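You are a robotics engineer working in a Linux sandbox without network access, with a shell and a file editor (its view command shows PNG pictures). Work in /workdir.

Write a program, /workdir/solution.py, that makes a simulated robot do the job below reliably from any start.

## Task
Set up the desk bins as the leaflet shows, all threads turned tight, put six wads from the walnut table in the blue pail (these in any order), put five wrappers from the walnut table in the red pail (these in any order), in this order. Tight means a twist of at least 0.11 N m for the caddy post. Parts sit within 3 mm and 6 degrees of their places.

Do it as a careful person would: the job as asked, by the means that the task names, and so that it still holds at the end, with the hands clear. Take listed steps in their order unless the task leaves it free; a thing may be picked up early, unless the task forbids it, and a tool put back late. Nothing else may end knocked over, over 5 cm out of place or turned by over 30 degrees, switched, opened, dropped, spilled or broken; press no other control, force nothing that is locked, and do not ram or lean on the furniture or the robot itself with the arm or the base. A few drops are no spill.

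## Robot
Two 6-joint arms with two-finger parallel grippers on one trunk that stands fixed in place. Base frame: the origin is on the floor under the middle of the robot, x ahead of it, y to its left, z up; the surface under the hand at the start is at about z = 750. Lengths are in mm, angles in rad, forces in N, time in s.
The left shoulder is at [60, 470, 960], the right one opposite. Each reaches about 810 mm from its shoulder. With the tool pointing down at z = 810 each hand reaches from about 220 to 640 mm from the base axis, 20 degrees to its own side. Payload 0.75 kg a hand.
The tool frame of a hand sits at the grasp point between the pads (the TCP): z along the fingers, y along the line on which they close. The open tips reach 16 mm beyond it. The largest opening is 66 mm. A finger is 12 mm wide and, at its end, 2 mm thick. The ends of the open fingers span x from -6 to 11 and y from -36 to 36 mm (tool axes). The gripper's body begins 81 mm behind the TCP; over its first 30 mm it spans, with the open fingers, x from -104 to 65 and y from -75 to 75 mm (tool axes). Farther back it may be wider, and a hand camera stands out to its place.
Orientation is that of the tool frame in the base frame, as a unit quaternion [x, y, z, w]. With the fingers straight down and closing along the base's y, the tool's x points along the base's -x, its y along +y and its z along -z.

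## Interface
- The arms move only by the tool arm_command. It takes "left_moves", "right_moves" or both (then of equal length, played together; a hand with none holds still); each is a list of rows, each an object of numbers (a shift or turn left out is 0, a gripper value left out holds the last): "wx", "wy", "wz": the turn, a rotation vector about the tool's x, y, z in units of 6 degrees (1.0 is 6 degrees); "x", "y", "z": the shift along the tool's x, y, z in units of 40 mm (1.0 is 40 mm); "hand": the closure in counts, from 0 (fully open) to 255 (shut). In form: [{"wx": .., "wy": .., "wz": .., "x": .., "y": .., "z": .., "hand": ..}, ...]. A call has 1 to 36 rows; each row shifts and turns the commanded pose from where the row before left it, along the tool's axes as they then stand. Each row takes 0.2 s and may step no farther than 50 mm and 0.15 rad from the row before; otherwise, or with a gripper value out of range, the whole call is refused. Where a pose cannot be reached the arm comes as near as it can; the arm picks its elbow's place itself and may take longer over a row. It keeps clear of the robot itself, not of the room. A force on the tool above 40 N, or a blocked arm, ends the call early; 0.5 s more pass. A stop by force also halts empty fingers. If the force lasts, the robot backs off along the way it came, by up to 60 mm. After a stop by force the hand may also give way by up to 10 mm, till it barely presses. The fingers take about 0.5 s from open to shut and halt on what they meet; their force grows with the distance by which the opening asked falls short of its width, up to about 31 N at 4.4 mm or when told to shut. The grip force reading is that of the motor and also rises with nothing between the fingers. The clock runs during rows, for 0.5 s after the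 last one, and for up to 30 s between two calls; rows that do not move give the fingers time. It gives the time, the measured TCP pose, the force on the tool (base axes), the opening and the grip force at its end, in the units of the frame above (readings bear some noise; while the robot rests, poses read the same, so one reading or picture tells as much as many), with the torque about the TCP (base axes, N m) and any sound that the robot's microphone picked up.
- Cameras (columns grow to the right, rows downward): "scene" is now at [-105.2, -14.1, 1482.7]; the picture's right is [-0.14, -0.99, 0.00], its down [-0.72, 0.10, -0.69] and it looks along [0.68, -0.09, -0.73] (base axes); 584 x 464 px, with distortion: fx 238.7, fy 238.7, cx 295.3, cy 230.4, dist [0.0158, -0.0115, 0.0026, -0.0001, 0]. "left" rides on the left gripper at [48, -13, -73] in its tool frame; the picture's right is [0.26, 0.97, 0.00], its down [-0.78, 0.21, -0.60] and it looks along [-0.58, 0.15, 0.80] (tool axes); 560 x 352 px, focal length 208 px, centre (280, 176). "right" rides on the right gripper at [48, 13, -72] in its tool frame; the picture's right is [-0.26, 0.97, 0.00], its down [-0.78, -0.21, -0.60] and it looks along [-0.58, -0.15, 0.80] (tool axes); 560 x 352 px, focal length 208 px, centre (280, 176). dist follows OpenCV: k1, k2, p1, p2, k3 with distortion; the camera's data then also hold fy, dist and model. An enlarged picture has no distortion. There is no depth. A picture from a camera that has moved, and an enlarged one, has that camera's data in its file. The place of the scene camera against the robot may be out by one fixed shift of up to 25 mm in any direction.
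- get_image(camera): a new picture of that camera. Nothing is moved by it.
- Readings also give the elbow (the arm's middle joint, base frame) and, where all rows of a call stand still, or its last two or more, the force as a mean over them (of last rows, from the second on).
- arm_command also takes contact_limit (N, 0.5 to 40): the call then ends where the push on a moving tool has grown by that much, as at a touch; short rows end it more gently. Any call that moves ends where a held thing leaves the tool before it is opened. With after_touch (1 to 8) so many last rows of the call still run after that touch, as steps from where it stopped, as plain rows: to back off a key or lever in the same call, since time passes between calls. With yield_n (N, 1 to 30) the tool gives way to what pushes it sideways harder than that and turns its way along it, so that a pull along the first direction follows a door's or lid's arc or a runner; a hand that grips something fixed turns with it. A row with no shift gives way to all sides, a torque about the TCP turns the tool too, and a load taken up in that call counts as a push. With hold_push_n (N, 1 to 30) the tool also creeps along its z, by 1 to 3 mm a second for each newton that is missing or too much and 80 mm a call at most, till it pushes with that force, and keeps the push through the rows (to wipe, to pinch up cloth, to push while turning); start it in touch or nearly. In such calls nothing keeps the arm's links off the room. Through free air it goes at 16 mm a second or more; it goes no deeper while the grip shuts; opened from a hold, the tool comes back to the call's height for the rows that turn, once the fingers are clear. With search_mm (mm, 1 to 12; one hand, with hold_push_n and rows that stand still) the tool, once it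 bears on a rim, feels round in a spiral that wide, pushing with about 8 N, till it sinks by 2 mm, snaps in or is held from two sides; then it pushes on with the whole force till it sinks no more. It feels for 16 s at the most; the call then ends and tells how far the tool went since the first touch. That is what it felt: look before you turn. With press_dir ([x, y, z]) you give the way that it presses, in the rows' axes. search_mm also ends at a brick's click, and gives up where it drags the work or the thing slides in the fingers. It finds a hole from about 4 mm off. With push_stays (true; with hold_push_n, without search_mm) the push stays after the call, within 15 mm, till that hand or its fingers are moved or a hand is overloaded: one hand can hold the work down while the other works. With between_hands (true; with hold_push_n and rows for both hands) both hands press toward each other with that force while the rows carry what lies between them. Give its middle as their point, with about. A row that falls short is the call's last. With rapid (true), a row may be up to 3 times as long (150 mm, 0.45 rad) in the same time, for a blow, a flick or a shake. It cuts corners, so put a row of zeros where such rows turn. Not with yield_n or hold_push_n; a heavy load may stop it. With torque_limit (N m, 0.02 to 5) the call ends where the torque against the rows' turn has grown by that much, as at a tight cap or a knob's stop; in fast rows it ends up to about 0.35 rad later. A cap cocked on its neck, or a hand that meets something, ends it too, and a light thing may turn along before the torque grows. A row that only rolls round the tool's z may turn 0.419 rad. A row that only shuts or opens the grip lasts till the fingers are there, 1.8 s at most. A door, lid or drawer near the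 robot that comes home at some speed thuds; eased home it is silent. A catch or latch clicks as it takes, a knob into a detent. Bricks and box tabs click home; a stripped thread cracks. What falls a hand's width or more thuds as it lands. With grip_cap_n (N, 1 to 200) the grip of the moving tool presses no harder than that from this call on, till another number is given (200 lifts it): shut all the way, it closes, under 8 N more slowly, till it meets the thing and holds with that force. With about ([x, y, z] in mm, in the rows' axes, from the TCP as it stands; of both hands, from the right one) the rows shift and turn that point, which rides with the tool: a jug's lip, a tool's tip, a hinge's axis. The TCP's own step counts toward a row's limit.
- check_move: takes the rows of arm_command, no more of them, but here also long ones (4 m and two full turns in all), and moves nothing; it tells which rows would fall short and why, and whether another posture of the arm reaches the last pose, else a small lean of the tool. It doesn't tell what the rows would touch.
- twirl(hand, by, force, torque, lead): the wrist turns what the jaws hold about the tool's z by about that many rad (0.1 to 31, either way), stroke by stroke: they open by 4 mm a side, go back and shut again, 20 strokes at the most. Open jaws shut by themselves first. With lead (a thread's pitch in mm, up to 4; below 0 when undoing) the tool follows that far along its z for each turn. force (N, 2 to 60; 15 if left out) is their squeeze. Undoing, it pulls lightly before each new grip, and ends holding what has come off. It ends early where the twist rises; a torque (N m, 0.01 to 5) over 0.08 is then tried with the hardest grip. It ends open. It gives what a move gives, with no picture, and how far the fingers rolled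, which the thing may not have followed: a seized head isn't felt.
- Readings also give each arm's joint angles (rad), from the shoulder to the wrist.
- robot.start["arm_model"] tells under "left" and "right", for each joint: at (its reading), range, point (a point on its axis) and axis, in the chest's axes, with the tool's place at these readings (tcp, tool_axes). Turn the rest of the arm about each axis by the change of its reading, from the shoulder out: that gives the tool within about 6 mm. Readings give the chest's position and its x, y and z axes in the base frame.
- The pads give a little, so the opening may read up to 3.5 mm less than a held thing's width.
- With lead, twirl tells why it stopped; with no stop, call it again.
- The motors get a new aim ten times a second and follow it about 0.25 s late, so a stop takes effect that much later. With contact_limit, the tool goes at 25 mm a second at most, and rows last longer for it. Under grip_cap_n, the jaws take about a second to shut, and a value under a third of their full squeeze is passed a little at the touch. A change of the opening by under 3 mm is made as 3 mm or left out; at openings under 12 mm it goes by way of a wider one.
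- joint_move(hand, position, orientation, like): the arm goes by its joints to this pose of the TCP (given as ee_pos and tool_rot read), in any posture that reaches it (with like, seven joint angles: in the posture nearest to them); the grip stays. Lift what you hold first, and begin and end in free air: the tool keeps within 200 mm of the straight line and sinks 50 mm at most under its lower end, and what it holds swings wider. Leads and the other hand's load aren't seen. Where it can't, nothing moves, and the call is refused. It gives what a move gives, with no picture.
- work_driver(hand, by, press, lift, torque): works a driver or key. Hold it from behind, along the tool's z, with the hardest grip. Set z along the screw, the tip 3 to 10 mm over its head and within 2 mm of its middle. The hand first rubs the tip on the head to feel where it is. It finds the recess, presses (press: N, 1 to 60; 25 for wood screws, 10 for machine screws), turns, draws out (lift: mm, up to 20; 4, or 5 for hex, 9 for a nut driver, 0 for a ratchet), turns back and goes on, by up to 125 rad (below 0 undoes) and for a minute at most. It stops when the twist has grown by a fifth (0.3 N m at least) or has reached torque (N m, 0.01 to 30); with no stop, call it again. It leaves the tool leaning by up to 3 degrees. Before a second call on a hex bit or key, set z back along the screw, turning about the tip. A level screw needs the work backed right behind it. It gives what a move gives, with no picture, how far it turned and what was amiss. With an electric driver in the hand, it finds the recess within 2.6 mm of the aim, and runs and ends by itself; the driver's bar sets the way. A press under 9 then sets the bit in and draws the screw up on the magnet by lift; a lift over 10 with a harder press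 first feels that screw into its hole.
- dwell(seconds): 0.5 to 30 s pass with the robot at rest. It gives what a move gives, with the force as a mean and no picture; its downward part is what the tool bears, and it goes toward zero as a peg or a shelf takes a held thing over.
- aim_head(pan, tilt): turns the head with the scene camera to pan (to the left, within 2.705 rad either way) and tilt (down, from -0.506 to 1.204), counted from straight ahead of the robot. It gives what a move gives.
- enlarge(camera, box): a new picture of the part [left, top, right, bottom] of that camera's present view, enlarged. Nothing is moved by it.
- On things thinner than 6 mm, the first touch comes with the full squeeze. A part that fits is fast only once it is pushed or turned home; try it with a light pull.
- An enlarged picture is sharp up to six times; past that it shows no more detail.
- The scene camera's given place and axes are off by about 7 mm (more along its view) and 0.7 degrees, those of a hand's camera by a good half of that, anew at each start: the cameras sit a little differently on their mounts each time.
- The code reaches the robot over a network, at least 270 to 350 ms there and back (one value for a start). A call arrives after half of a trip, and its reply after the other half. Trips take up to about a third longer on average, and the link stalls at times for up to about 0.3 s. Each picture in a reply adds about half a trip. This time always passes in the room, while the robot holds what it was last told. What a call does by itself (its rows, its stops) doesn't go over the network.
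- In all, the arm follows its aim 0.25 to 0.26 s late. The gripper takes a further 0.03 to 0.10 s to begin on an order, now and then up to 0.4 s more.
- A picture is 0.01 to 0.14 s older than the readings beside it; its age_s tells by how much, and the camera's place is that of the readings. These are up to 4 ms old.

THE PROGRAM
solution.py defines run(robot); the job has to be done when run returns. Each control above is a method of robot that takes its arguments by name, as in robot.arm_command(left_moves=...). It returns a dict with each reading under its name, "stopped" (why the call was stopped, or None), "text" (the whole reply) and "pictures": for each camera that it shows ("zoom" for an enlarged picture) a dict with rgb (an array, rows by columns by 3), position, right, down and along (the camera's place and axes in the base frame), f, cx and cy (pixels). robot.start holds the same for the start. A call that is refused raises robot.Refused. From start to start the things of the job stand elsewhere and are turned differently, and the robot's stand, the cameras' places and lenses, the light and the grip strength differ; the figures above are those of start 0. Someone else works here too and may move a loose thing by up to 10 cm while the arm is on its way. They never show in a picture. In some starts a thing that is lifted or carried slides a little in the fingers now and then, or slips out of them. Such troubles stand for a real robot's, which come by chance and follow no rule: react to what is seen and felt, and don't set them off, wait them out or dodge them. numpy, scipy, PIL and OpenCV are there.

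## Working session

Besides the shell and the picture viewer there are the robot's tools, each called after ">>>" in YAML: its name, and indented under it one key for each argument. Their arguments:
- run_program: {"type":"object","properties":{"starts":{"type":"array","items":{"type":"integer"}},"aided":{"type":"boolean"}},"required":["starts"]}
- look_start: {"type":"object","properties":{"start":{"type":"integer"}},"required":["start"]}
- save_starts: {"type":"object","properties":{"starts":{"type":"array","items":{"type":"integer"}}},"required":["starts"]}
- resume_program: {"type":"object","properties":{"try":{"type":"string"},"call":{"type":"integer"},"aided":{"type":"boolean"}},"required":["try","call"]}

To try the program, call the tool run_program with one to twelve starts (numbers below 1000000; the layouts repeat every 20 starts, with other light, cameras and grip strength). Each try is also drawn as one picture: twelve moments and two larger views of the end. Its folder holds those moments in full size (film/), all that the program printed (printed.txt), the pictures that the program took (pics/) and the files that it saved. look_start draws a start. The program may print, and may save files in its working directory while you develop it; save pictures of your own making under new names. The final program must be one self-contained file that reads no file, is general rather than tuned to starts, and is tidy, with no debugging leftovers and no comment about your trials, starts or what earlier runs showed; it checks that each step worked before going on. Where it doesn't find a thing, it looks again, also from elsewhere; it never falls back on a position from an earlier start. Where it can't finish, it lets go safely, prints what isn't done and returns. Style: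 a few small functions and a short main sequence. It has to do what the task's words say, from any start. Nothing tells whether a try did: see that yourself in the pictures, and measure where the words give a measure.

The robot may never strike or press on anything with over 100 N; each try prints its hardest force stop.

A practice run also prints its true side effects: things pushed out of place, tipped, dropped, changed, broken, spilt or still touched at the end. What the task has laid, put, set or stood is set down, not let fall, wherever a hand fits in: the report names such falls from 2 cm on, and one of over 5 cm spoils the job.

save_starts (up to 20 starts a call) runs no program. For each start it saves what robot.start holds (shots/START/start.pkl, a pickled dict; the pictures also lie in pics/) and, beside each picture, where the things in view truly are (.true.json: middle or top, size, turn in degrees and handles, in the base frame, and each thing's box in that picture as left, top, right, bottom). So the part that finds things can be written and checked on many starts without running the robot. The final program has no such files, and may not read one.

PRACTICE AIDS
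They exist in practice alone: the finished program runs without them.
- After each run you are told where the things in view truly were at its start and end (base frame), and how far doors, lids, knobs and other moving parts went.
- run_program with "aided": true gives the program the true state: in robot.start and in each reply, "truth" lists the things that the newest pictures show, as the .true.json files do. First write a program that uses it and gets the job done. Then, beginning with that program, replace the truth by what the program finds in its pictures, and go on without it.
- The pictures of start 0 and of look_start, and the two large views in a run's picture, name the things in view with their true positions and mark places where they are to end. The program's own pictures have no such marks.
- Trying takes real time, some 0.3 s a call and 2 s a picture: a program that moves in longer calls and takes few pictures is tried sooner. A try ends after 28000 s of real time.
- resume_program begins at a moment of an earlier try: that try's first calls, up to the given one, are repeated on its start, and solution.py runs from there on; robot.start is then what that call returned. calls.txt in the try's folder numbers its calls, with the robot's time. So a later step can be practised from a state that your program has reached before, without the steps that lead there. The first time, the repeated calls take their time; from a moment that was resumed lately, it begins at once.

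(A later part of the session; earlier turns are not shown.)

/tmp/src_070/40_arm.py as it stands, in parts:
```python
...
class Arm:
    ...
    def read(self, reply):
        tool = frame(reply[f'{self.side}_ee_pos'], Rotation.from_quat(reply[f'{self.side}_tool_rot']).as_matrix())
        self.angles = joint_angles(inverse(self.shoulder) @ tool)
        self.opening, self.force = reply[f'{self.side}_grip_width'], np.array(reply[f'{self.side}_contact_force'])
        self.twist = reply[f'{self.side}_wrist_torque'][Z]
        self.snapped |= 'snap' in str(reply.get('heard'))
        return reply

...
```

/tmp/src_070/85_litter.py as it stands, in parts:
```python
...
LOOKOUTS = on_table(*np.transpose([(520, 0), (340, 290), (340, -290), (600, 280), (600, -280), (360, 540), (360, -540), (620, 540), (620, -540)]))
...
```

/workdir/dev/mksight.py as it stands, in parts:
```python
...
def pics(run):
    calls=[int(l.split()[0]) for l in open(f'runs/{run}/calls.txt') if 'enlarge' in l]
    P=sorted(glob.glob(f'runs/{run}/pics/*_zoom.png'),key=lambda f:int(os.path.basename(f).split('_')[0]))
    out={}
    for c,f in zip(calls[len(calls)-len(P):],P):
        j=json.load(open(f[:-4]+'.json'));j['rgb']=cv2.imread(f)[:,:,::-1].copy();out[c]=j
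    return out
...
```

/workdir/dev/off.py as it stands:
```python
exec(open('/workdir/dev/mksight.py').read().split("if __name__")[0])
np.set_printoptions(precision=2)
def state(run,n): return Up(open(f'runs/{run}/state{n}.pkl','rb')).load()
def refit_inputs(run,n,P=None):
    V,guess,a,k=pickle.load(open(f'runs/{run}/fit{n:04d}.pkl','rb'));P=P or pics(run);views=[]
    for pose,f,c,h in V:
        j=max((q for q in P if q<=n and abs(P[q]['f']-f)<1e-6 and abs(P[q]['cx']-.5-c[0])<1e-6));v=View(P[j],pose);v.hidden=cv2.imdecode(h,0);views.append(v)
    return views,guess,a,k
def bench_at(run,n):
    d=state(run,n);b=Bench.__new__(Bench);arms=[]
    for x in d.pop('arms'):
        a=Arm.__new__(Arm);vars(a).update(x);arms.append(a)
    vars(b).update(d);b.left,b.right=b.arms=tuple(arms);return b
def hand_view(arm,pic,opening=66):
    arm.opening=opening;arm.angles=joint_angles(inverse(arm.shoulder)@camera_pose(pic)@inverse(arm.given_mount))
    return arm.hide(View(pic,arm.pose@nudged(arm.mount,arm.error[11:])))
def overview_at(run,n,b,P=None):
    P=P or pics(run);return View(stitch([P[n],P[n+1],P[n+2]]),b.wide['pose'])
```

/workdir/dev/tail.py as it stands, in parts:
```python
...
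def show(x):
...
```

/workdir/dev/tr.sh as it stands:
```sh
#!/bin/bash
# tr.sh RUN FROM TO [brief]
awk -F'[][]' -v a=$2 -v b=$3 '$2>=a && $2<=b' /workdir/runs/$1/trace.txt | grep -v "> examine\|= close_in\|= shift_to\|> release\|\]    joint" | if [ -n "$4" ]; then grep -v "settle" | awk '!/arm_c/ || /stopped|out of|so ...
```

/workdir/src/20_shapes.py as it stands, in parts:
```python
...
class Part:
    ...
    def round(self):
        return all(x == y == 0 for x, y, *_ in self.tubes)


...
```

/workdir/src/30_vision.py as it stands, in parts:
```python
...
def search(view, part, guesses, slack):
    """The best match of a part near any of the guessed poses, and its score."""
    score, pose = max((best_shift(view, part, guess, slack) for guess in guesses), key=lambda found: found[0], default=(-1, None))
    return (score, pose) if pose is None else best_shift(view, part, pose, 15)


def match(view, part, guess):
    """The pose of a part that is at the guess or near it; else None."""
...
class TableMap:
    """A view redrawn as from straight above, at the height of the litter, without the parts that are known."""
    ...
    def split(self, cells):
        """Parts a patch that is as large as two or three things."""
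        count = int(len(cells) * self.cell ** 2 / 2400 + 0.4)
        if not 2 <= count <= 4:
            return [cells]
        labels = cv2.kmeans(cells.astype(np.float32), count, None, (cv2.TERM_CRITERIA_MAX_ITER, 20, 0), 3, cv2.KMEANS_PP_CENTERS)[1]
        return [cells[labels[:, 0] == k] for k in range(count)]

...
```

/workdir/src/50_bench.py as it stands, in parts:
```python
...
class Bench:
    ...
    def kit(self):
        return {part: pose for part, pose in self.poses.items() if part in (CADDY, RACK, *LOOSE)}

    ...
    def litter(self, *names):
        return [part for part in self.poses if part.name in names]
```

>>> run_program:
  starts: [68,69,70,77,84,85,86,87]
  aided: true

```text
start 68: the program ran to its end; ended at 2949 s after 1326 calls; force stops 0; side effects: none; picture: runs/071_start68/film.png
truly, at the start (base frame, mm): bin caddy middle [543.0, 66.0, 765.0], turned -92.0 degrees; blue pail middle [627.0, 370.0, 810.0], turned -75.0 degrees; blue sign middle [508.0, -359.0, 779.0], turned -100.0 degrees; red pail middle [672.0, -171.0, 810.0], turned -88.0 degrees; red sign middle [473.0, -353.0, 779.0], turned -100.0 degrees; caddy post middle [542.0, -365.0, 834.0], turned 80.0 degrees; carrying knob middle [519.0, 256.0, 767.0], turned 97.0 degrees; yellow pail ring middle [689.0, 575.0, 758.0], turned -68.0 degrees; green pail ring middle [709.0, -332.0, 758.0], turned -171.0 degrees; wad middle [349.0, -28.0, 763.0], turned -51.0 degrees; wad middle [314.0, -171.0, 762.0], turned 49.0 degrees; wad middle [385.0, 81.0, 762.0], turned -55.0 degrees; wad middle [440.0, 399.0, 761.0], turned -155.0 degrees; wad middle [677.0, 164.0, 763.0], turned -98.0 degrees; wad middle [451.0, -194.0, 763.0], turned -12.0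 degrees; wrapper middle [415.0, 254.0, 760.0], turned -86.0 degrees
truly, at the end (base frame, mm): bin caddy middle [336.0, -6.0, 765.0], turned -91.0 degrees; blue pail middle [353.0, 73.0, 818.0], turned -88.0 degrees; blue sign middle [276.0, 75.0, 779.0], turned -91.0 degrees; red pail middle [349.0, -86.0, 818.0], turned -87.0 degrees; red sign middle [274.0, -86.0, 779.0], turned -91.0 degrees; caddy post middle [350.0, -7.0, 842.0], turned 10.0 degrees; carrying knob middle [350.0, -7.0, 923.0], turned 6.0 degrees; yellow pail ring middle [353.0, 73.0, 874.0], turned -160.0 degrees; green pail ring middle [349.0, -86.0, 874.0], turned -172.0 degrees; wad middle [330.0, 97.0, 777.0], turned 30.0 degrees; blue pail top [353.0, 73.0, 762.0], turned -88.0 degrees; wad middle [346.0, 80.0, 795.0], turned 61.0 degrees; wad middle [355.0, 72.0, 774.0], turned -170.0 degrees; wad middle [388.0, 75.0, 791.0], turned 59.0 degrees; wad middle [367.0, 44.0, 777.0], turned -156.0 degrees; wad middle [328.0, 95.0, 810.0], turned -133.0 degrees
[119] trouble fetch_caddy 1 : the wrapper has slipped out of the fingers
[832] trouble bin_piece wrapper red pail : the wrapper has slipped out of the fingers
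[868] trouble bin_piece wrapper red pail : the wrapper has slipped out of the fingers
[910] trouble bin_piece wrapper red pail : no further wrapper is to be had
[976] trouble bin_piece wrapper red pail : no further wrapper is to be had
[1018] trouble bin_piece wrapper red pail : no further wrapper is to be had
[1061] trouble bin_piece wrapper red pail : no further wrapper is to be had
[1103] trouble bin_piece wrapper red pail : no further wrapper is to be had
[1145] trouble bin_piece wrapper red pail : no further wrapper is to be had
[1187] trouble bin_piece wrapper red pail : no further wrapper is to be had
[1229] trouble bin_piece wrapper red pail : no further wrapper is to be had
[1284] trouble bin_piece wrapper red pail : no further wrapper is to be had
[1326] trouble bin_piece wrapper red pail : no further wrapper is to be had
[1326] FAILED attempt Trouble(Trouble('no further wrapper is to be had'))

start 69: the program ran to its end; ended at 1519 s after 873 calls; force stops 0; side effects: none; picture: runs/071_start69/film.png
truly, at the start (base frame, mm): bin caddy middle [536.0, -60.0, 765.0], turned -90.0 degrees; blue pail middle [635.0, 189.0, 810.0], turned -104.0 degrees; blue sign middle [433.0, -468.0, 779.0], turned -95.0 degrees; red pail middle [517.0, -298.0, 810.0], turned -180.0 degrees; red sign middle [398.0, -465.0, 779.0], turned -95.0 degrees; caddy post middle [468.0, -471.0, 834.0], turned 85.0 degrees; carrying knob middle [425.0, 330.0, 767.0], turned -28.0 degrees; yellow pail ring middle [674.0, 392.0, 758.0], turned 171.0 degrees; green pail ring middle [719.0, -498.0, 758.0], turned -17.0 degrees; wad middle [419.0, -94.0, 763.0], turned -126.0 degrees; wad middle [299.0, 84.0, 761.0], turned 179.0 degrees; wad middle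 [252.0, -340.0, 763.0], turned 121.0 degrees; wad middle [481.0, -569.0, 762.0], turned -80.0 degrees; wad middle [316.0, -4.0, 762.0], turned -74.0 degrees; wad middle [412.0, 20.0, 763.0], turned -158.0 degrees; wrapper middle [384.0, -199.0, 760.0], turned 1.0 degrees
truly, at the end (base frame, mm): bin caddy middle [351.0, 8.0, 765.0], turned -90.0 degrees; blue pail middle [365.0, 87.0, 818.0], turned -90.0 degrees; blue sign middle [290.0, 88.0, 779.0], turned -90.0 degrees; red pail middle [365.0, -73.0, 818.0], turned -91.0 degrees; red sign middle [290.0, -72.0, 779.0], turned -90.0 degrees; caddy post middle [365.0, 8.0, 842.0], turned -55.0 degrees; carrying knob middle [365.0, 8.0, 923.0], turned 32.0 degrees; yellow pail ring middle [365.0, 87.0, 874.0], turned 110.0 degrees; green pail ring middle [365.0, -73.0, 874.0], turned 75.0 degrees; wad middle [331.0, 88.0, 803.0], turned -129.0 degrees; blue pail top [365.0, 87.0, 762.0], turned -90.0 degrees; wad middle [365.0, 85.0, 774.0], turned -2.0 degrees; wad middle [342.0, 108.0, 778.0], turned -158.0 degrees; wad middle [382.0, 59.0, 781.0], turned 168.0 degrees; wad middle [382.0, 112.0, 780.0], turned -131.0 degrees; wad middle [360.0, 84.0, 797.0], turned 32.0 degrees
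[619] trouble bin_piece wad blue pail : the wad is no longer where it was
[819] trouble bin_piece wrapper red pail : the wrapper could not be taken
[873] DONE

start 70: the program ran to its end; ended at 1887 s after 1139 calls; force stops 0; side effects: none; picture: runs/071_start70/film.png
truly, at the start (base frame, mm): bin caddy middle [569.0, -34.0, 765.0], turned -84.0 degrees; blue pail middle [620.0, 235.0, 810.0], turned 38.0 degrees; blue sign middle [350.0, -390.0, 779.0], turned -75.0 degrees; red pail middle [602.0, -286.0, 810.0], turned -87.0 degrees; red sign middle [316.0, -399.0, 779.0], turned -75.0 degrees; caddy post middle [384.0, -381.0, 834.0], turned 105.0 degrees; carrying knob middle [294.0, 415.0, 767.0], turned -42.0 degrees; yellow pail ring middle [690.0, 446.0, 758.0], turned 16.0 degrees; green pail ring middle [593.0, -465.0, 758.0], turned -36.0 degrees; wad middle [484.0, 176.0, 762.0], turned 36.0 degrees; wad middle [354.0, -129.0, 763.0], turned 28.0 degrees; wad middle [440.0, -117.0, 763.0], turned -72.0 degrees; wad middle [374.0, 73.0, 763.0], turned 152.0 degrees; wad middle [293.0, 68.0, 762.0], turned -62.0 degrees; wad middle [327.0, 335.0, 761.0], turned 158.0 degrees; wrapper middle [469.0, -275.0, 760.0], turned 2.0 degrees
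truly, at the end (base frame, mm): bin caddy middle [341.0, -4.0, 765.0], turned -93.0 degrees; blue pail middle [358.0, 73.0, 818.0], turned -93.0 degrees; blue sign middle [284.0, 80.0, 779.0], turned -93.0 degrees; red pail middle [350.0, -84.0, 818.0], turned -91.0 degrees; red sign middle [276.0, -80.0, 779.0], turned -93.0 degrees; caddy post middle [355.0, -5.0, 842.0], turned 12.0 degrees; carrying knob middle [355.0, -5.0, 923.0], turned -14.0 degrees; yellow pail ring middle [358.0, 73.0, 874.0], turned -48.0 degrees; green pail ring middle [350.0, -84.0, 874.0], turned 49.0 degrees; wad middle [362.0, 104.0, 778.0], turned -21.0 degrees; blue pail top [358.0, 73.0, 762.0], turned -93.0 degrees; wad middle [391.0, 73.0, 783.0], turned 84.0 degrees; wad middle [334.0, 51.0, 783.0], turned 92.0 degrees; wad middle [368.0, 45.0, 777.0], turned -162.0 degrees; wad middle [335.0, 96.0, 795.0], turned 70.0 degrees; wad middle [355.0, 75.0, 773.0], turned 172.0 degrees
[795] trouble bin_piece wad blue pail : the wad has slipped out of the fingers
[840] trouble bin_piece wad blue pail : the wad is no longer where it was
[865] trouble bin_piece wad blue pail : the wad is no longer where it was
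[891] trouble bin_piece wad blue pail : the wad is no longer where it was
[917] trouble bin_piece wad blue pail : the wad is no longer where it was
[961] trouble bin_piece wad blue pail : no further wad is to be had
[987] trouble bin_piece wad blue pail : the wad is no longer where it was
[1139] DONE

start 77: the program ran to its end; ended at 1408 s after 769 calls; force stops 1, the hardest at 40 N; side effects: none; picture: runs/071_start77/film.png
truly, at the start (base frame, mm): bin caddy middle [499.0, 137.0, 765.0], turned -75.0 degrees; blue pail middle [595.0, 380.0, 810.0], turned -86.0 degrees; blue sign middle [477.0, -309.0, 779.0], turned -101.0 degrees; red pail middle [595.0, -105.0, 810.0], turned -90.0 degrees; red sign middle [442.0, -302.0, 779.0], turned -101.0 degrees; caddy post middle [511.0, -315.0, 834.0], turned 79.0 degrees; carrying knob middle [439.0, 532.0, 767.0], turned 95.0 degrees; yellow pail ring middle [553.0, 655.0, 758.0], turned 162.0 degrees; green pail ring middle [620.0, -258.0, 758.0], turned -91.0 degrees; blue pail top [595.0, 380.0, 754.0], turned -86.0 degrees; wad middle [477.0, -402.0, 763.0], turned -172.0 degrees; wad middle [422.0, -160.0, 762.0], turned 4.0 degrees; wad middle [376.0, -280.0, 763.0], turned 178.0 degrees; wad middle [559.0, 518.0, 762.0], turned 61.0 degrees; wad middle [360.0, 429.0, 763.0], turned -124.0 degrees; wrapper middle [442.0, 410.0, 760.0], turned -102.0 degrees
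truly, at the end (base frame, mm): bin caddy middle [345.0, 2.0, 765.0], turned -90.0 degrees; blue pail middle [359.0, 80.0, 818.0], turned -89.0 degrees; blue sign middle [283.0, 81.0, 779.0], turned -90.0 degrees; red pail middle [361.0, -77.0, 818.0], turned -90.0 degrees; red sign middle [284.0, -79.0, 779.0], turned -90.0 degrees; caddy post middle [359.0, 2.0, 842.0], turned -121.0 degrees; carrying knob middle [359.0, 2.0, 923.0], turned 35.0 degrees; yellow pail ring middle [359.0, 80.0, 874.0], turned 74.0 degrees; green pail ring middle [361.0, -77.0, 874.0], turned -62.0 degrees; wad middle [360.0, 110.0, 783.0], turned -67.0 degrees; blue pail top [359.0, 80.0, 762.0], turned -89.0 degrees; wad middle [359.0, 78.0, 775.0], turned 156.0 degrees; wad middle [388.0, 92.0, 778.0], turned -46.0 degrees; wad middle [382.0, 58.0, 798.0], turned 60.0 degrees; wrapper middle [377.0, -86.0, 792.0], turned -74.0 degrees; red pail top [361.0, -77.0, 762.0], turned -90.0 degrees
[73] trouble fetch_caddy 1 : the wrapper has slipped out of the fingers
[769] DONE

start 84: the program ran to its end; ended at 1722 s after 997 calls; force stops 0; side effects: none; picture: runs/071_start84/film.png
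truly, at the start (base frame, mm): bin caddy middle [576.0, -62.0, 765.0], turned 78.0 degrees; blue pail middle [616.0, 179.0, 810.0], turned -95.0 degrees; blue sign middle [469.0, -429.0, 779.0], turned -90.0 degrees; red pail middle [603.0, -310.0, 810.0], turned -94.0 degrees; red sign middle [434.0, -429.0, 779.0], turned -90.0 degrees; caddy post middle [504.0, -429.0, 834.0], turned 90.0 degrees; carrying knob middle [520.0, 459.0, 767.0], turned 32.0 degrees; yellow pail ring middle [763.0, 373.0, 758.0], turned -18.0 degrees; green pail ring middle [718.0, -512.0, 758.0], turned 29.0 degrees; wad middle [495.0, 191.0, 762.0], turned -63.0 degrees; wad middle [411.0, -18.0, 761.0], turned 5.0 degrees; wad middle [346.0, -344.0, 762.0], turned -51.0 degrees; wad middle [265.0, -23.0, 763.0], turned -37.0 degrees; wad middle [388.0, 165.0, 763.0], turned -158.0 degrees; wad middle [466.0, -323.0, 763.0], turned 141.0 degrees; wrapper middle [393.0, -113.0, 760.0], turned 159.0 degrees
truly, at the end (base frame, mm): bin caddy middle [340.0, -15.0, 765.0], turned -93.0 degrees; blue pail middle [359.0, 64.0, 818.0], turned -91.0 degrees; blue sign middle [283.0, 67.0, 779.0], turned -93.0 degrees; red pail middle [350.0, -96.0, 818.0], turned -92.0 degrees; red sign middle [275.0, -91.0, 779.0], turned -93.0 degrees; caddy post middle [354.0, -15.0, 842.0], turned -108.0 degrees; carrying knob middle [354.0, -15.0, 923.0], turned -60.0 degrees; yellow pail ring middle [359.0, 64.0, 874.0], turned -20.0 degrees; green pail ring middle [350.0, -96.0, 874.0], turned 116.0 degrees; blue pail top [359.0, 64.0, 762.0], turned -91.0 degrees; wad middle [336.0, 72.0, 775.0], turned 24.0 degrees; wad middle [363.0, 59.0, 781.0], turned 11.0 degrees; wad middle [393.0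, 57.0, 779.0], turned -106.0 degrees; wad middle [371.0, 91.0, 782.0], turned -95.0 degrees; wad middle [346.0, 95.0, 797.0], turned 180.0 degrees; red pail top [350.0, -96.0, 762.0], turned -92.0 degrees
[112] trouble fetch_caddy 1 : the wrapper has slipped out of the fingers
[728] trouble bin_piece wad blue pail : the wad has slipped out of the fingers
[795] trouble bin_piece wad blue pail : the fingers missed the wad
[963] trouble bin_piece wrapper red pail : the fingers missed the wrapper
[997] DONE

start 85: the program ran to its end; ended at 1594 s after 928 calls; force stops 0; side effects: none; picture: runs/071_start85/film.png
truly, at the start (base frame, mm): bin caddy middle [514.0, 153.0, 765.0], turned -85.0 degrees; blue pail middle [628.0, 412.0, 810.0], turned -114.0 degrees; blue sign middle [377.0, -298.0, 779.0], turned -112.0 degrees; red pail middle [602.0, -98.0, 810.0], turned -178.0 degrees; red sign middle [345.0, -285.0, 779.0], turned -112.0 degrees; caddy post middle [410.0, -311.0, 834.0], turned 68.0 degrees; carrying knob middle [511.0, 457.0, 767.0], turned -2.0 degrees; yellow pail ring middle [669.0, 640.0, 758.0], turned 74.0 degrees; green pail ring middle [730.0, -356.0, 758.0], turned 54.0 degrees; wad middle [424.0, 503.0, 761.0], turned 179.0 degrees; wad middle [683.0, 131.0, 763.0], turned -179.0 degrees; wad middle [301.0, -116.0, 763.0], turned -57.0 degrees; wad middle [409.0, -102.0, 762.0], turned -87.0 degrees; wad middle [374.0, 84.0, 763.0], turned -53.0 degrees; wad middle [280.0, 174.0, 762.0], turned 161.0 degrees; wrapper middle [727.0, -219.0, 760.0], turned 16.0 degrees
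truly, at the end (base frame, mm): bin caddy middle [351.0, 7.0, 765.0], turned -92.0 degrees; blue pail middle [366.0, 87.0, 818.0], turned -91.0 degrees; blue sign middle [293.0, 88.0, 779.0], turned -92.0 degrees; red pail middle [363.0, -72.0, 818.0], turned -89.0 degrees; red sign middle [288.0, -71.0, 779.0], turned -92.0 degrees; caddy post middle [365.0, 7.0, 842.0], turned 136.0 degrees; carrying knob middle [365.0, 7.0, 923.0], turned -64.0 degrees; yellow pail ring middle [366.0, 87.0, 874.0], turned -19.0 degrees; green pail ring middle [363.0, -72.0, 874.0], turned 53.0 degrees; blue pail top [366.0, 87.0, 762.0], turned -91.0 degrees; wad middle [394.0, 106.0, 778.0], turned -46.0 degrees; wad middle [393.0, 66.0, 777.0], turned -125.0 degrees; wad middle [373.0, 86.0, 795.0], turned 97.0 degrees; wad middle [334.0, 69.0, 788.0], turned 124.0 degrees; wad middle [335.0, 100.0, 792.0], turned 19.0 degrees; wrapper middle [366.0, -88.0, 783.0], turned -60.0 degrees
[928] DONE

start 86: the program ran to its end; ended at 1344 s after 756 calls; force stops 0; side effects: none; picture: runs/071_start86/film.png
truly, at the start (base frame, mm): bin caddy middle [537.0, -57.0, 765.0], turned -89.0 degrees; blue pail middle [599.0, 182.0, 810.0], turned -94.0 degrees; blue sign middle [424.0, -507.0, 779.0], turned -109.0 degrees; red pail middle [665.0, -346.0, 810.0], turned -93.0 degrees; red sign middle [391.0, -496.0, 779.0], turned -109.0 degrees; caddy post middle [457.0, -518.0, 834.0], turned 71.0 degrees; carrying knob middle [568.0, 295.0, 767.0], turned 88.0 degrees; yellow pail ring middle [615.0, 452.0, 758.0], turned 149.0 degrees; green pail ring middle [673.0, -549.0, 758.0], turned -168.0 degrees; wad middle [673.0, -131.0, 762.0], turned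 105.0 degrees; blue pail top [599.0, 182.0, 754.0], turned -94.0 degrees; wad middle [409.0, -277.0, 762.0], turned -145.0 degrees; wad middle [305.0, -287.0, 763.0], turned 164.0 degrees; wad middle [346.0, 339.0, 763.0], turned -81.0 degrees; wad middle [272.0, 10.0, 761.0], turned 76.0 degrees; wad middle [320.0, -168.0, 763.0], turned 167.0 degrees
truly, at the end (base frame, mm): bin caddy middle [337.0, -20.0, 765.0], turned -92.0 degrees; blue pail middle [353.0, 60.0, 818.0], turned -91.0 degrees; blue sign middle [279.0, 64.0, 779.0], turned -92.0 degrees; red pail middle [349.0, -100.0, 818.0], turned -90.0 degrees; red sign middle [273.0, -97.0, 779.0], turned -92.0 degrees; caddy post middle [351.0, -20.0, 842.0], turned -37.0 degrees; carrying knob middle [351.0, -20.0, 923.0], turned 85.0 degrees; yellow pail ring middle [353.0, 60.0, 874.0], turned 58.0 degrees; green pail ring middle [349.0, -100.0, 874.0], turned -81.0 degrees; blue pail top [353.0, 60.0, 762.0], turned -91.0 degrees; wad middle [367.0, 40.0, 781.0], turned 169.0 degrees; wad middle [335.0, 34.0, 776.0], turned 129.0 degrees; wad middle [364.0, 70.0, 796.0], turned 161.0 degrees; wrapper middle [360.0, -127.0, 783.0], turned 25.0 degrees; red pail top [349.0, -100.0, 762.0], turned -90.0 degrees; wrapper middle [354.0, -87.0, 801.0], turned 83.0 degrees
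[756] DONE

start 87: the program ran to its end; ended at 1851 s after 1073 calls; force stops 1, the hardest at 46 N; side effects: litter wad4 was dropped, not set down; picture: runs/071_start87/film.png
truly, at the start (base frame, mm): bin caddy middle [610.0, -118.0, 765.0], turned -90.0 degrees; blue pail middle [613.0, 124.0, 810.0], turned -83.0 degrees; blue sign middle [416.0, -510.0, 779.0], turned -65.0 degrees; red pail middle [559.0, -351.0, 810.0], turned 179.0 degrees; red sign middle [384.0, -525.0, 779.0], turned -65.0 degrees; caddy post middle [448.0, -495.0, 834.0], turned 115.0 degrees; carrying knob middle [292.0, -16.0, 767.0], turned 162.0 degrees; yellow pail ring middle [744.0, 298.0, 758.0], turned 163.0 degrees; green pail ring middle [685.0, -541.0, 758.0], turned 146.0 degrees; wad middle [371.0, 25.0, 763.0], turned 140.0 degrees; wad middle [422.0, 138.0, 763.0], turned -146.0 degrees; wad middle [310.0, -293.0, 763.0], turned 75.0 degrees; wad middle [392.0, 293.0, 762.0], turned -84.0 degrees; wad middle [489.0, 64.0, 761.0], turned -12.0 degrees; wad middle [439.0, -301.0, 762.0], turned -151.0 degrees; wrapper middle [459.0, -158.0, 760.0], turned -77.0 degrees
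truly, at the end (base frame, mm): bin caddy middle [348.0, -5.0, 765.0], turned -92.0 degrees; blue pail middle [365.0, 73.0, 818.0], turned -93.0 degrees; blue sign middle [290.0, 78.0, 779.0], turned -92.0 degrees; red pail middle [358.0, -87.0, 818.0], turned -95.0 degrees; red sign middle [283.0, -82.0, 779.0], turned -93.0 degrees; caddy post middle [362.0, -6.0, 842.0], turned 98.0 degrees; carrying knob middle [362.0, -6.0, 923.0], turned -65.0 degrees; yellow pail ring middle [365.0, 73.0, 874.0], turned 163.0 degrees; green pail ring middle [358.0, -87.0, 874.0], turned -126.0 degrees; wad middle [334.0, 76.0, 778.0], turned -92.0 degrees; blue pail top [365.0, 73.0, 762.0], turned -93.0 degrees; wad middle [383.0, 47.0, 778.0], turned -162.0 degrees; wad middle [369.0, 75.0, 773.0], turned -30.0 degrees; wad middle [339.0, 99.0, 802.0], turned -141.0 degrees; wad middle [368.0, 71.0, 795.0], turned 179.0 degrees; wad middle [366.0, 104.0, 776.0], turned 180.0 degrees
[152] trouble fetch_caddy 1 : the wrapper has slipped out of the fingers
[879] trouble bin_piece wrapper red pail : the fingers missed the wrapper
[958] trouble bin_piece wrapper red pail : the fingers missed the wrapper
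[977] trouble bin_piece wrapper red pail : the fingers missed the wrapper
[1073] DONE
```

```bash
cd /workdir && W=190 dev/tr.sh 071_start68 800 912 b | grep -v "fit caddy\|weigh\|trim" | head -90
```

```text
[801] = examine left wrapper -> True 0.1s
[810] > put_in_pail left red pail
[810] > way_into left red pail 43.30
[810] = way_into left red pail 43.30 -> (<[353. -81.5 882. ] y-77.6 t16.0>,.) 0.2s
[817] checkpoint put wrapper 4 in the red pail 817
[817] STEP put wrapper 5 in the red pail
[817] > close_in left wrapper . <[ 0. 0. 18.5] y180.0 t0.0>
[820] = examine left wrapper -> True 0.1s
[829] > put_in_pail left red pail
[829] > way_into left red pail 48.90
[829] = way_into left red pail 48.90 -> (<[352.9 -81.4 882. ] y-77.6 t16.0>,.) 0.2s
[830] arm_c l n=36 p=[463.6 110.4 994. ] F=[ 0.5 -0.8 -1.1] w=0.0 T=0.01 t=1493.6 heard: thud stopped in row 26 (left hand): the held thing left the tool
[832] ! put_in_pail the wrapper has slipped out of the fingers
[832] ## trouble bin_piece wrapper red pail : the wrapper has slipped out of the fingers
[832] checkpoint trouble 832
[832] > recover
[838] > seek wrapper red pail a(9, 4, 4)
[842] > look_down_on <[520. 0. 750.] y0.0 t0.0>
[844] > look_down_on <[340. 290. 750.] y0.0 t0.0>
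[846] > look_down_on <[ 340. -290. 750.] y0.0 t0.0>
[850] > look_down_on <[600. 280. 750.] y0.0 t0.0>
[854] > close_in left wrapper . <[ 0. 0. 18.5] y-10.0 t0.0>
[857] = examine left wrapper -> True 0.1s
[865] = seek wrapper red pail a(9, 4, 4) -> True 1.3s
[865] > put_in_pail left red pail
[865] > way_into left red pail 48.90
[865] = way_into left red pail 48.90 -> (<[353.3 -81.3 882. ] y-77.6 t16.0>,.) 0.2s
[866] arm_c l n=36 p=[425.7 39.5 982.6] F=[-0.2 1.4 0.6] w=15.5 T=-0.02 t=1564.1 heard: thud stopped in row 21 (left hand): the held thing left the tool
[868] ! put_in_pail the wrapper has slipped out of the fingers
[868] ## trouble bin_piece wrapper red pail : the wrapper has slipped out of the fingers
[868] checkpoint trouble 868
[868] > recover
[874] > seek wrapper red pail a(9, 4, 4)
[878] > look_down_on <[520. 0. 750.] y0.0 t0.0>
[880] > look_down_on <[340. 290. 750.] y0.0 t0.0>
[882] > look_down_on <[ 340. -290. 750.] y0.0 t0.0>
[886] > look_down_on <[600. 280. 750.] y0.0 t0.0>
[890] > look_down_on <[ 600. -280. 750.] y0.0 t0.0>
[894] > look_down_on <[360. 540. 750.] y0.0 t0.0>
[898] > look_down_on <[ 360. -540. 750.] y0.0 t0.0>
[902] > look_down_on <[620. 540. 750.] y0.0 t0.0>
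[906] > look_down_on <[ 620. -540. 750.] y0.0 t0.0>
[910] = seek wrapper red pail a(9, 4, 4) -> False 2.4s
[910] ## trouble bin_piece wrapper red pail : no further wrapper is to be had
[910] checkpoint trouble 910
[910] > recover
```

View /workdir/runs/071_start68/film.png

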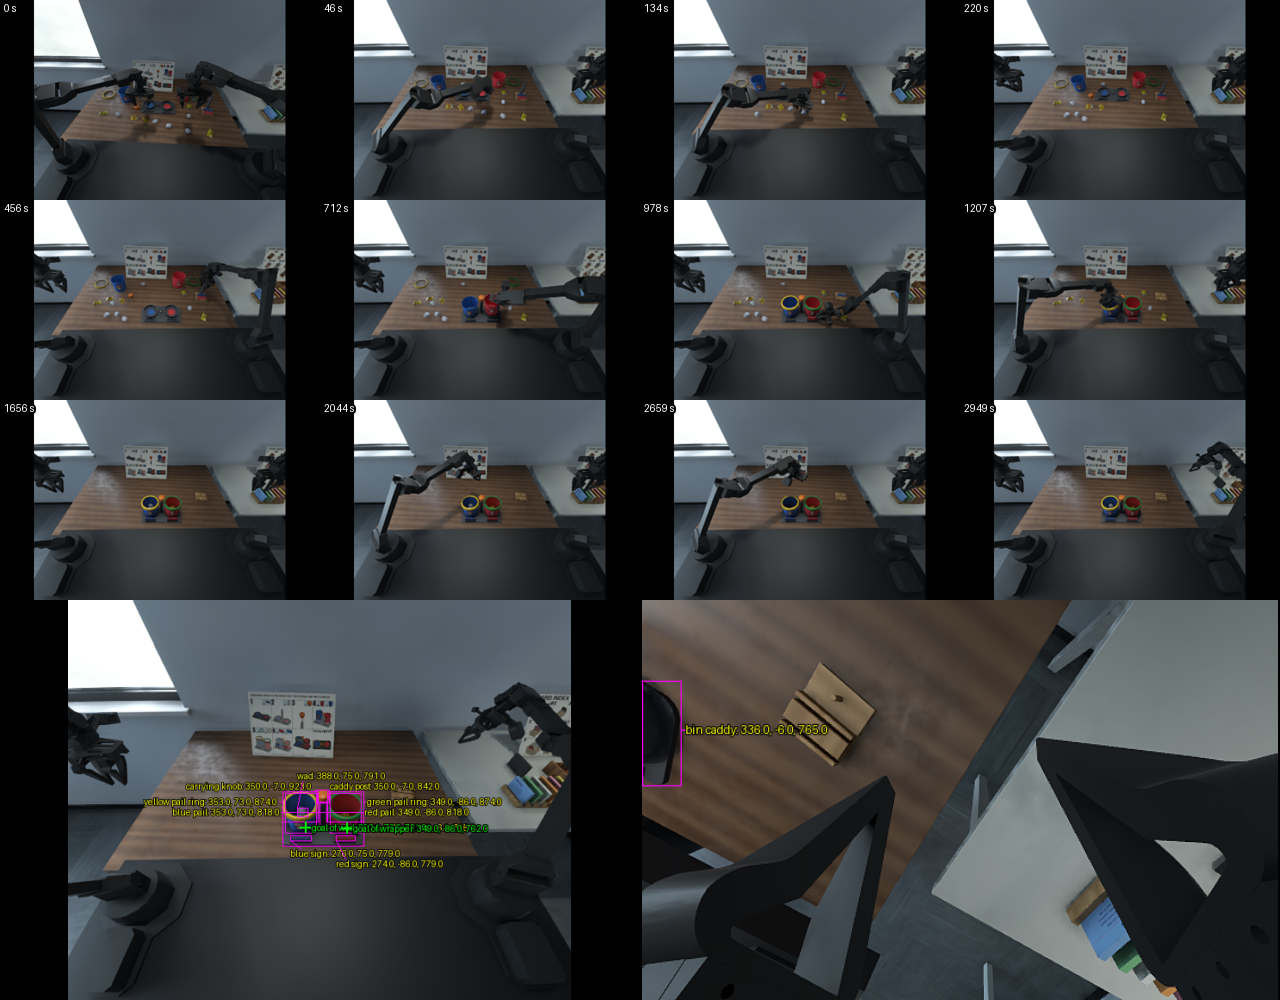

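```bash
cd /workdir && grep -n enlarge runs/071_start68/calls.txt | awk -F: '{print $2}' | awk '$1>=840 && $1<=884 {printf "%s ",$1}'; W=520 dev/pic.py 071_start68:844,857,873,880,882,890 3
```

```text
840 841 842 844 846 850 854 857 871 872 873 874 875 876 877 878 880 882 
```

View /tmp/m.png

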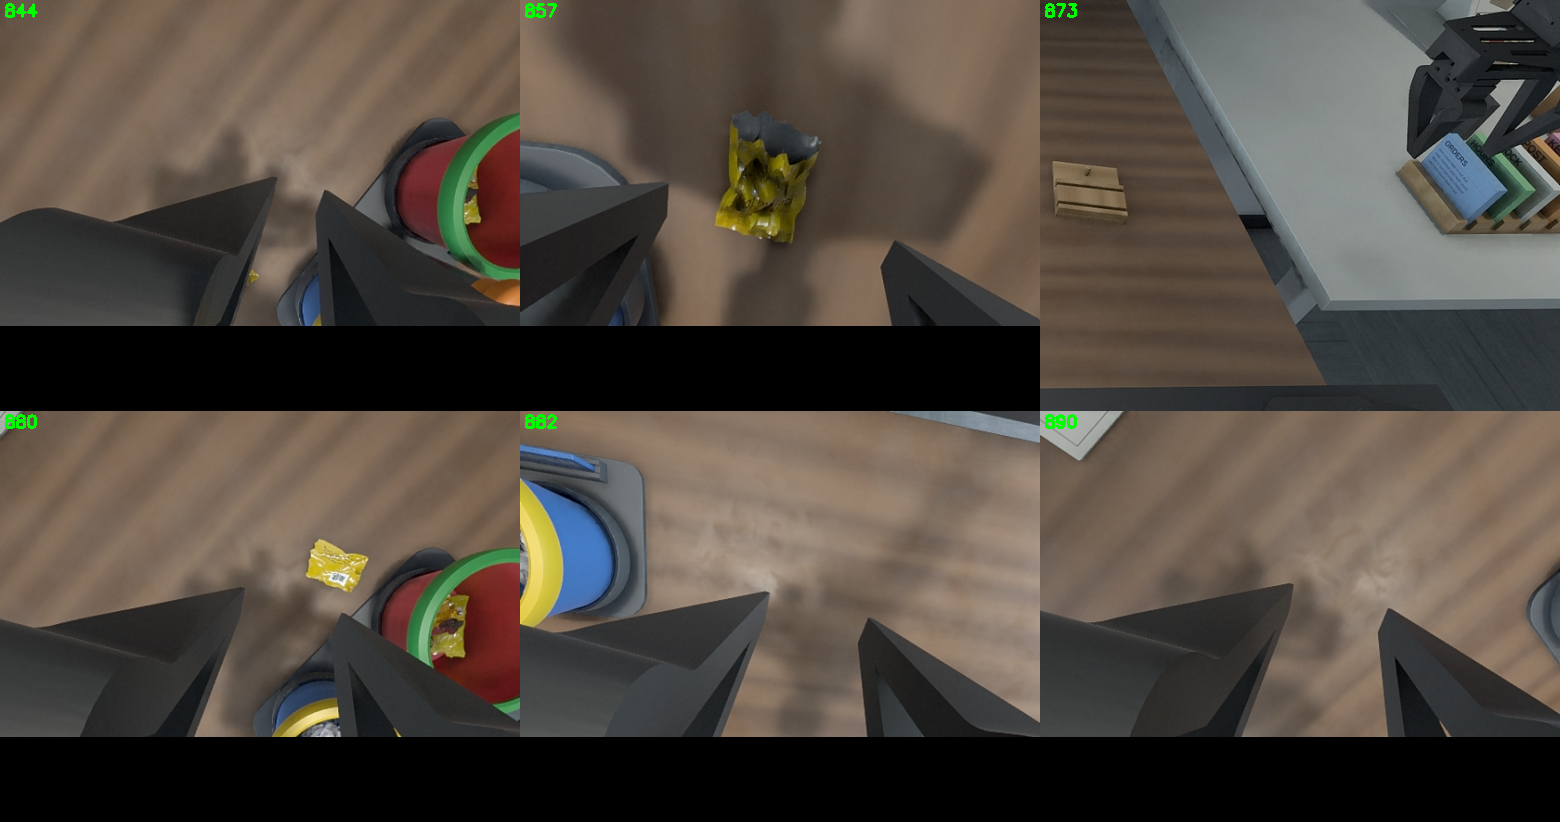

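```bash
cd /workdir && cat > /tmp/s3.py <<'EOF'
exec(open('/workdir/dev/off.py').read())
run='071_start68'
b=bench_at(run,910)
for k,p in b.poses.items(): print(k.name,show(p))
print([show(d) for d in b.decoys]); print(b.leaflet)
P=pics(run)
v=hand_view(b.left,P[880])
place=LOOKOUTS[0];span=np.array([-190,190])
m=TableMap(v,place[0,3]+span,place[1,3]+span,b.kit(),whole_table=True)
print([(n,show(p)) for n,p in m.litter(b.leaflet)])
cv2.imwrite('/tmp/m.png',np.hstack([m.open*255,m.rough*255,m.yellow*255,np.clip((m.light-3)*100,0,255)]).astype(np.uint8)[::-1])
EOF
python3 /tmp/s3.py
```

```text
rack <[ 512.92 -351.38  750.  ] y-99.1 t0.0>
caddy <[339.32  -1.3  750.  ] y-90.0 t0.0>
post <[353.32  -1.31 766.  ] y-90.0 t0.0>
red sign <[278.77 -81.26 758.  ] y-90.0 t0.0>
blue sign <[278.87  78.74 758.  ] y-90.0 t0.0>
yellow ring <[353.37  78.69 866.  ] y-90.0 t0.0>
red pail <[353.27 -81.31 758.  ] y-90.0 t0.0>
knob <[353.32  -1.31 906.  ] y-90.0 t0.0>
green ring <[353.27 -81.31 866.  ] y-90.0 t0.0>
blue pail <[353.37  78.69 758.  ] y-90.0 t0.0>
wrapper <[466.34 -53.52 750.  ] y-149.5 t0.0>
[]
[[910.95   0.65]
 [878.5  392.  ]
 [876.84 392.18]
 [863.34 392.18]
 [860.5  392.  ]
 [787.45 371.65]
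 [785.5  371.  ]
 [782.95 370.15]
 [779.95 368.65]
 [775.45 365.65]
 [774.84 365.18]
 [773.34 363.68]
 [772.   362.  ]
 [769.   356.  ]
 [767.34 351.68]
 [765.84 347.18]
 [757.   182.  ]
 [755.34 150.68]
 [749.95  46.15]
 [746.5  -34.  ]
 [746.34 -38.32]
 [746.34 -47.32]
 [748.   -52.  ]
 [749.34 -54.82]
 [750.84 -57.82]
 [751.45 -58.85]
 [752.95 -60.35]
 [755.5  -62.5 ]
 [860.95 -99.35]
 [878.5  -74.5 ]]
[('wrapper', '<[466.34 -53.52 750.  ] y-149.5 t0.0>'), ('wad', '<[475.55 144.39 750.  ] y110.4 t0.0>')]
```

```bash
cd /workdir && grep -n "thud\|stopped\|heard" runs/071_start87/trace.txt | sed 's/ \+/ /g' | cut -c1-230 | grep -v "contact_limit\|torque_limit" | head -30; grep -n "> set_down\|> put_in_pail\|> rake\|STEP" runs/071_start87/trace.txt | cut -c1-120 | head -70; ls runs/071_start87 | grep -v "^fit\|^state"
```

```text
188:[150] arm_c r n=29 p=[ 454.6 -446.7 952.4] F=[ 0.7 -0.6 -0.8] w=4.9 T=0.01 t=265.0 heard: thud stopped in row 17 (right hand): the held thing left the tool; the commanded pose is now the measured one
513:[393] arm_c l n=2 p=[366.8 1.1 926.5] F=[-2. 4.8 19.8] w=36.5 T=-0.03 t=701.0 heard: snap
788:[574] arm_c l n=4 p=[369.6 82.1 859.5] F=[ 1.1 0.2 28.3] w=63.8 T=0.04 t=968.1 heard: snap
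861:[624] arm_c r n=4 p=[354.3 -82.3 861. ] F=[ 0.5 1.1 19.3] w=63.8 T=0.0 t=1045.3 heard: snap
1153:[817] arm_c r n=36 p=[356.4 67.3 932.9] F=[3.7 5.4 1.2] w=0.0 T=0.01 t=1379.4 heard: thud stopped in row 36 (right hand): the held thing left the tool; the commanded pose is now the measured one
1441:[1015] arm_c r n=10 p=[ 340.5 -234.1 766.5] F=[-1.2 0. 9.3] w=17.5 T=0.03 t=1743.6 stopped in row 5 (right hand): the force on the tool passed its limit at 46 N (the readings are from after the stop); the commanded pose is no
1:[0] STEP find the things
18:[28] STEP calibrate the arms
52:[64] STEP bring the caddy within reach
71:[77] > set_down left <[331. 332. 750.] y45.0 t0.0>
100:[95] > set_down right <[ 352. -361.  750.] y158.7 t0.0>
130:[114] > set_down left <[289. 269. 750.] y-113.9 t0.0>
159:[132] > set_down left <[394. 374. 750.] y-156.0 t0.0>
187:[149] > set_down right <[ 331. -592.  750.] y101.9 t0.0>
224:[177] > set_down left <[331. 416. 750.] y-47.5 t0.0>
289:[216] > set_down right <[ 499. -340.  750.] y101.3 t0.0>
328:[242] STEP calibrate the arms finely
364:[280] STEP screw the post tight
476:[367] STEP set the caddy straight
484:[376] STEP snap the knob on
530:[407] STEP put the blue pail in
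583:[445] STEP put the red pail in
631:[483] STEP turn the owls to the front
721:[531] STEP lay the yellow ring on
777:[566] STEP snap the yellow ring home
795:[577] STEP lay the green ring on
850:[616] STEP snap the green ring home
868:[627] STEP check the owls
878:[631] STEP put the red sign in
930:[671] STEP put the blue sign in
1011:[730] STEP check the owls again
1019:[732] STEP put wad 1 in the blue pail
1036:[742] > put_in_pail left blue pail
1046:[749] STEP put wad 2 in the blue pail
1064:[760] > put_in_pail left blue pail
1074:[767] STEP put wad 3 in the blue pail
1092:[778] > put_in_pail left blue pail
1102:[785] STEP put wad 4 in the blue pail
1120:[796] > put_in_pail left blue pail
1130:[803] STEP put wad 5 in the blue pail
1150:[816] > put_in_pail right blue pail
1157:[819] STEP put wad 6 in the blue pail
1175:[830] > put_in_pail right blue pail
1186:[838] STEP check for stray wads
1196:[847] STEP put wrapper 1 in the red pail
1215:[859] > put_in_pail right red pail
1225:[866] STEP put wrapper 2 in the red pail
1270:[896] > put_in_pail left red pail
1280:[903] STEP put wrapper 3 in the red pail
1305:[918] > put_in_pail left red pail
1315:[925] STEP put wrapper 4 in the red pail
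1316:[925] > rake right wrapper a(6, 4, 4)
1322:[929] > rake right wrapper a(6, 4, 4)
1335:[943] > rake right wrapper a(6, 4, 4)
1419:[1000] > put_in_pail right red pail
1429:[1007] STEP put wrapper 5 in the red pail
1430:[1007] > rake right wrapper a(6, 4, 4)
1434:[1009] > rake right wrapper a(6, 4, 4)
1447:[1023] > rake right wrapper a(6, 4, 4)
1452:[1026] > rake right wrapper a(6, 4, 4)
1488:[1054] > put_in_pail right red pail
1498:[1061] STEP check for stray wrappers
calls.txt
film
film.png
pics
printed.txt
solution.py
trace.txt
```

```bash
cd /workdir && cat > dev/slips.py <<'EOF'
#!/usr/bin/env python3
import re,glob,sys,os
import numpy as np
rows=[]
for f in sorted(g for p in sys.argv[1:] if p[0]!='-' for g in glob.glob(f'/workdir/runs/{p}*/trace.txt')):
    run=f.split('/')[-2];cur=None
    for l in open(f):
        m=re.match(r'\[(\d+)\] > close_in (\w+) (wad|wrapper) \. <\[(.*?)\] y(\S+) t(\S+)>',l)
        if m:
            cur=dict(run=run,n=int(m[1]),arm=m[2],kind=m[3],off=[float(x) for x in m[4].split()],yaw=float(m[5]),tilt=float(m[6]),w=[],slip=None,t0=None,Fz=None);continue
        if '> close_in' in l: cur=None
        if cur is None: continue
        m=re.match(r"\[(\d+)\]\s+arm_c (\w) n=(\d+) (\{.*\})?\s*p=\[(.*?)\] F=\[(.*?)\] w=(\S+) T=\S+ t=(\S+)",l)
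        if m:
            o=m[4] or '';p=[float(x) for x in m[5].split()];F=[float(x) for x in m[6].split()]
            if "'grip_cap_n': 12" in o: cur['w12']=float(m[7]);cur['Fz']=F[2];cur['z']=p[2]
            elif 'grip_cap_n' in o and cur['t0'] is None: cur['t0']=float(m[8]);cur['w'].append(float(m[7]));rows.append(cur)
            elif cur['t0'] and m[2]==cur['arm'][0] and not cur.get('end'):
                if 'left the tool' in l: cur['slip']=(round(float(m[8])-cur['t0'],1),p,re.search(r'row (\d+)',l)[1],m[3]);cur['end']=1
                elif m[3]=='1' and float(m[7])>cur['w'][-1]+4: cur['end']=1;cur['dur']=float(m[8])-cur['t0']
                else: cur['w'].append(float(m[7]))
        if 'missed the' in l: cur['miss']=1
rows=[r for r in rows if not r.get('miss')]
if __name__=='__main__':
  for k in('wad','wrapper'):
    R=[r for r in rows if r['kind']==k];print(k,len(R),'slips',sum(bool(r['slip']) for r in R))
    for r in R:
        if r['slip'] or '-a' in sys.argv: print(' ',r['run'],r['n'],r['arm'][0],'yaw',r['yaw'],'tilt',r['tilt'],'off',r['off'][0],'Fz',r['Fz'],'w12',r.get('w12'),r['w'],r['slip'])
EOF
python3 dev/slips.py 064 066 070 071
```

```text
wad 287 slips 4
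  066_start65 112 l yaw 0.0 tilt 10.0 off 0.0 Fz 4.7 w12 34.8 [31.8, 31.8] (3.8, [383.9, 115.3, 825.8], '5', '21')
  066_start65 731 l yaw 0.0 tilt 10.0 off 0.0 Fz 13.7 w12 31.8 [30.0, 29.6] (6.0, [354.8, 177.2, 920.8], '11', '14')
  071_start70 781 l yaw 165.0 tilt 0.0 off 0.0 Fz 18.6 w12 40.3 [31.7, 31.7] (6.1, [406.4, 232.3, 915.5], '13', '19')
  071_start87 803 r yaw 180.0 tilt 10.0 off 0.0 Fz 15.9 w12 39.9 [33.4, 33.1] (11.3, [356.4, 67.3, 932.9], '36', '36')
wrapper 244 slips 16
  064_start61 137 l yaw 0.0 tilt 0.0 off 0.0 Fz 6.4 w12 42.0 [39.5, 39.5] (4.3, [464.2, 124.3, 845.2], '8', '29')
  064_start63 873 l yaw 180.0 tilt 0.0 off 0.0 Fz 16.0 w12 41.6 [39.3, 39.3, 39.3] (12.8, [357.7, -79.7, 879.9], '6', '6')
  066_start54 977 r yaw 0.0 tilt 0.0 off 0.0 Fz 11.7 w12 39.9 [38.1] (2.7, [323.6, -280.3, 785.7], '4', '4')
  066_start54 1031 l yaw 0.0 tilt 0.0 off 0.0 Fz 11.1 w12 35.3 [33.6, 33.6] (4.5, [426.0, 283.0, 957.8], '7', '32')
  066_start61 137 l yaw 0.0 tilt 0.0 off 0.0 Fz 8.9 w12 39.5 [39.1, 39.1] (3.7, [437.1, 83.8, 847.7], '5', '36')
  066_start61 941 l yaw 180.0 tilt 0.0 off 0.0 Fz 11.8 w12 35.3 [34.9, 34.9] (5.6, [499.6, 369.0, 992.4], '8', '28')
  066_start61 993 l yaw 10.0 tilt 0.0 off 0.0 Fz 12.9 w12 36.3 [35.9, 35.9, 35.9, 35.9] (14.0, [375.3, 457.1, 986.9], '6', '15')
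  066_start66 765 r yaw 0.0 tilt 0.0 off 0.0 Fz 11.7 w12 39.6 [39.3, 39.3, 39.3] (9.7, [356.3, -91.0, 871.5], '7', '8')
  070_start73 94 r yaw 180.0 tilt 0.0 off 0.0 Fz 6.9 w12 40.6 [30.4] (2.4, [363.6, -72.9, 783.0], '4', '4')
  070_start73 839 r yaw 0.0 tilt 0.0 off 0.0 Fz 12.5 w12 39.8 [35.5] (2.5, [334.6, -238.8, 787.3], '5', '5')
  071_start68 106 l yaw 180.0 tilt 0.0 off 0.0 Fz 4.7 w12 38.6 [38.3] (2.8, [409.8, 164.5, 785.4], '4', '4')
  071_start68 817 l yaw 180.0 tilt 0.0 off 0.0 Fz 8.8 w12 39.3 [38.9, 38.9] (8.9, [463.6, 110.4, 994.0], '26', '36')
  071_start68 854 l yaw -10.0 tilt 0.0 off 0.0 Fz 5.7 w12 40.3 [38.9, 38.9] (7.6, [425.7, 39.5, 982.6], '21', '36')
  071_start77 62 l yaw 0.0 tilt 0.0 off 0.0 Fz 12.5 w12 40.2 [36.4] (2.2, [297.8, 104.6, 783.5], '4', '4')
  071_start84 101 r yaw 0.0 tilt 0.0 off 0.0 Fz 5.8 w12 39.2 [39.0, 39.0] (6.6, [370.9, -466.3, 840.0], '17', '20')
  071_start87 137 r yaw 180.0 tilt 0.0 off 0.0 Fz 8.5 w12 39.5 [39.1, 39.1] (6.6, [454.6, -446.7, 952.4], '17', '29')
```

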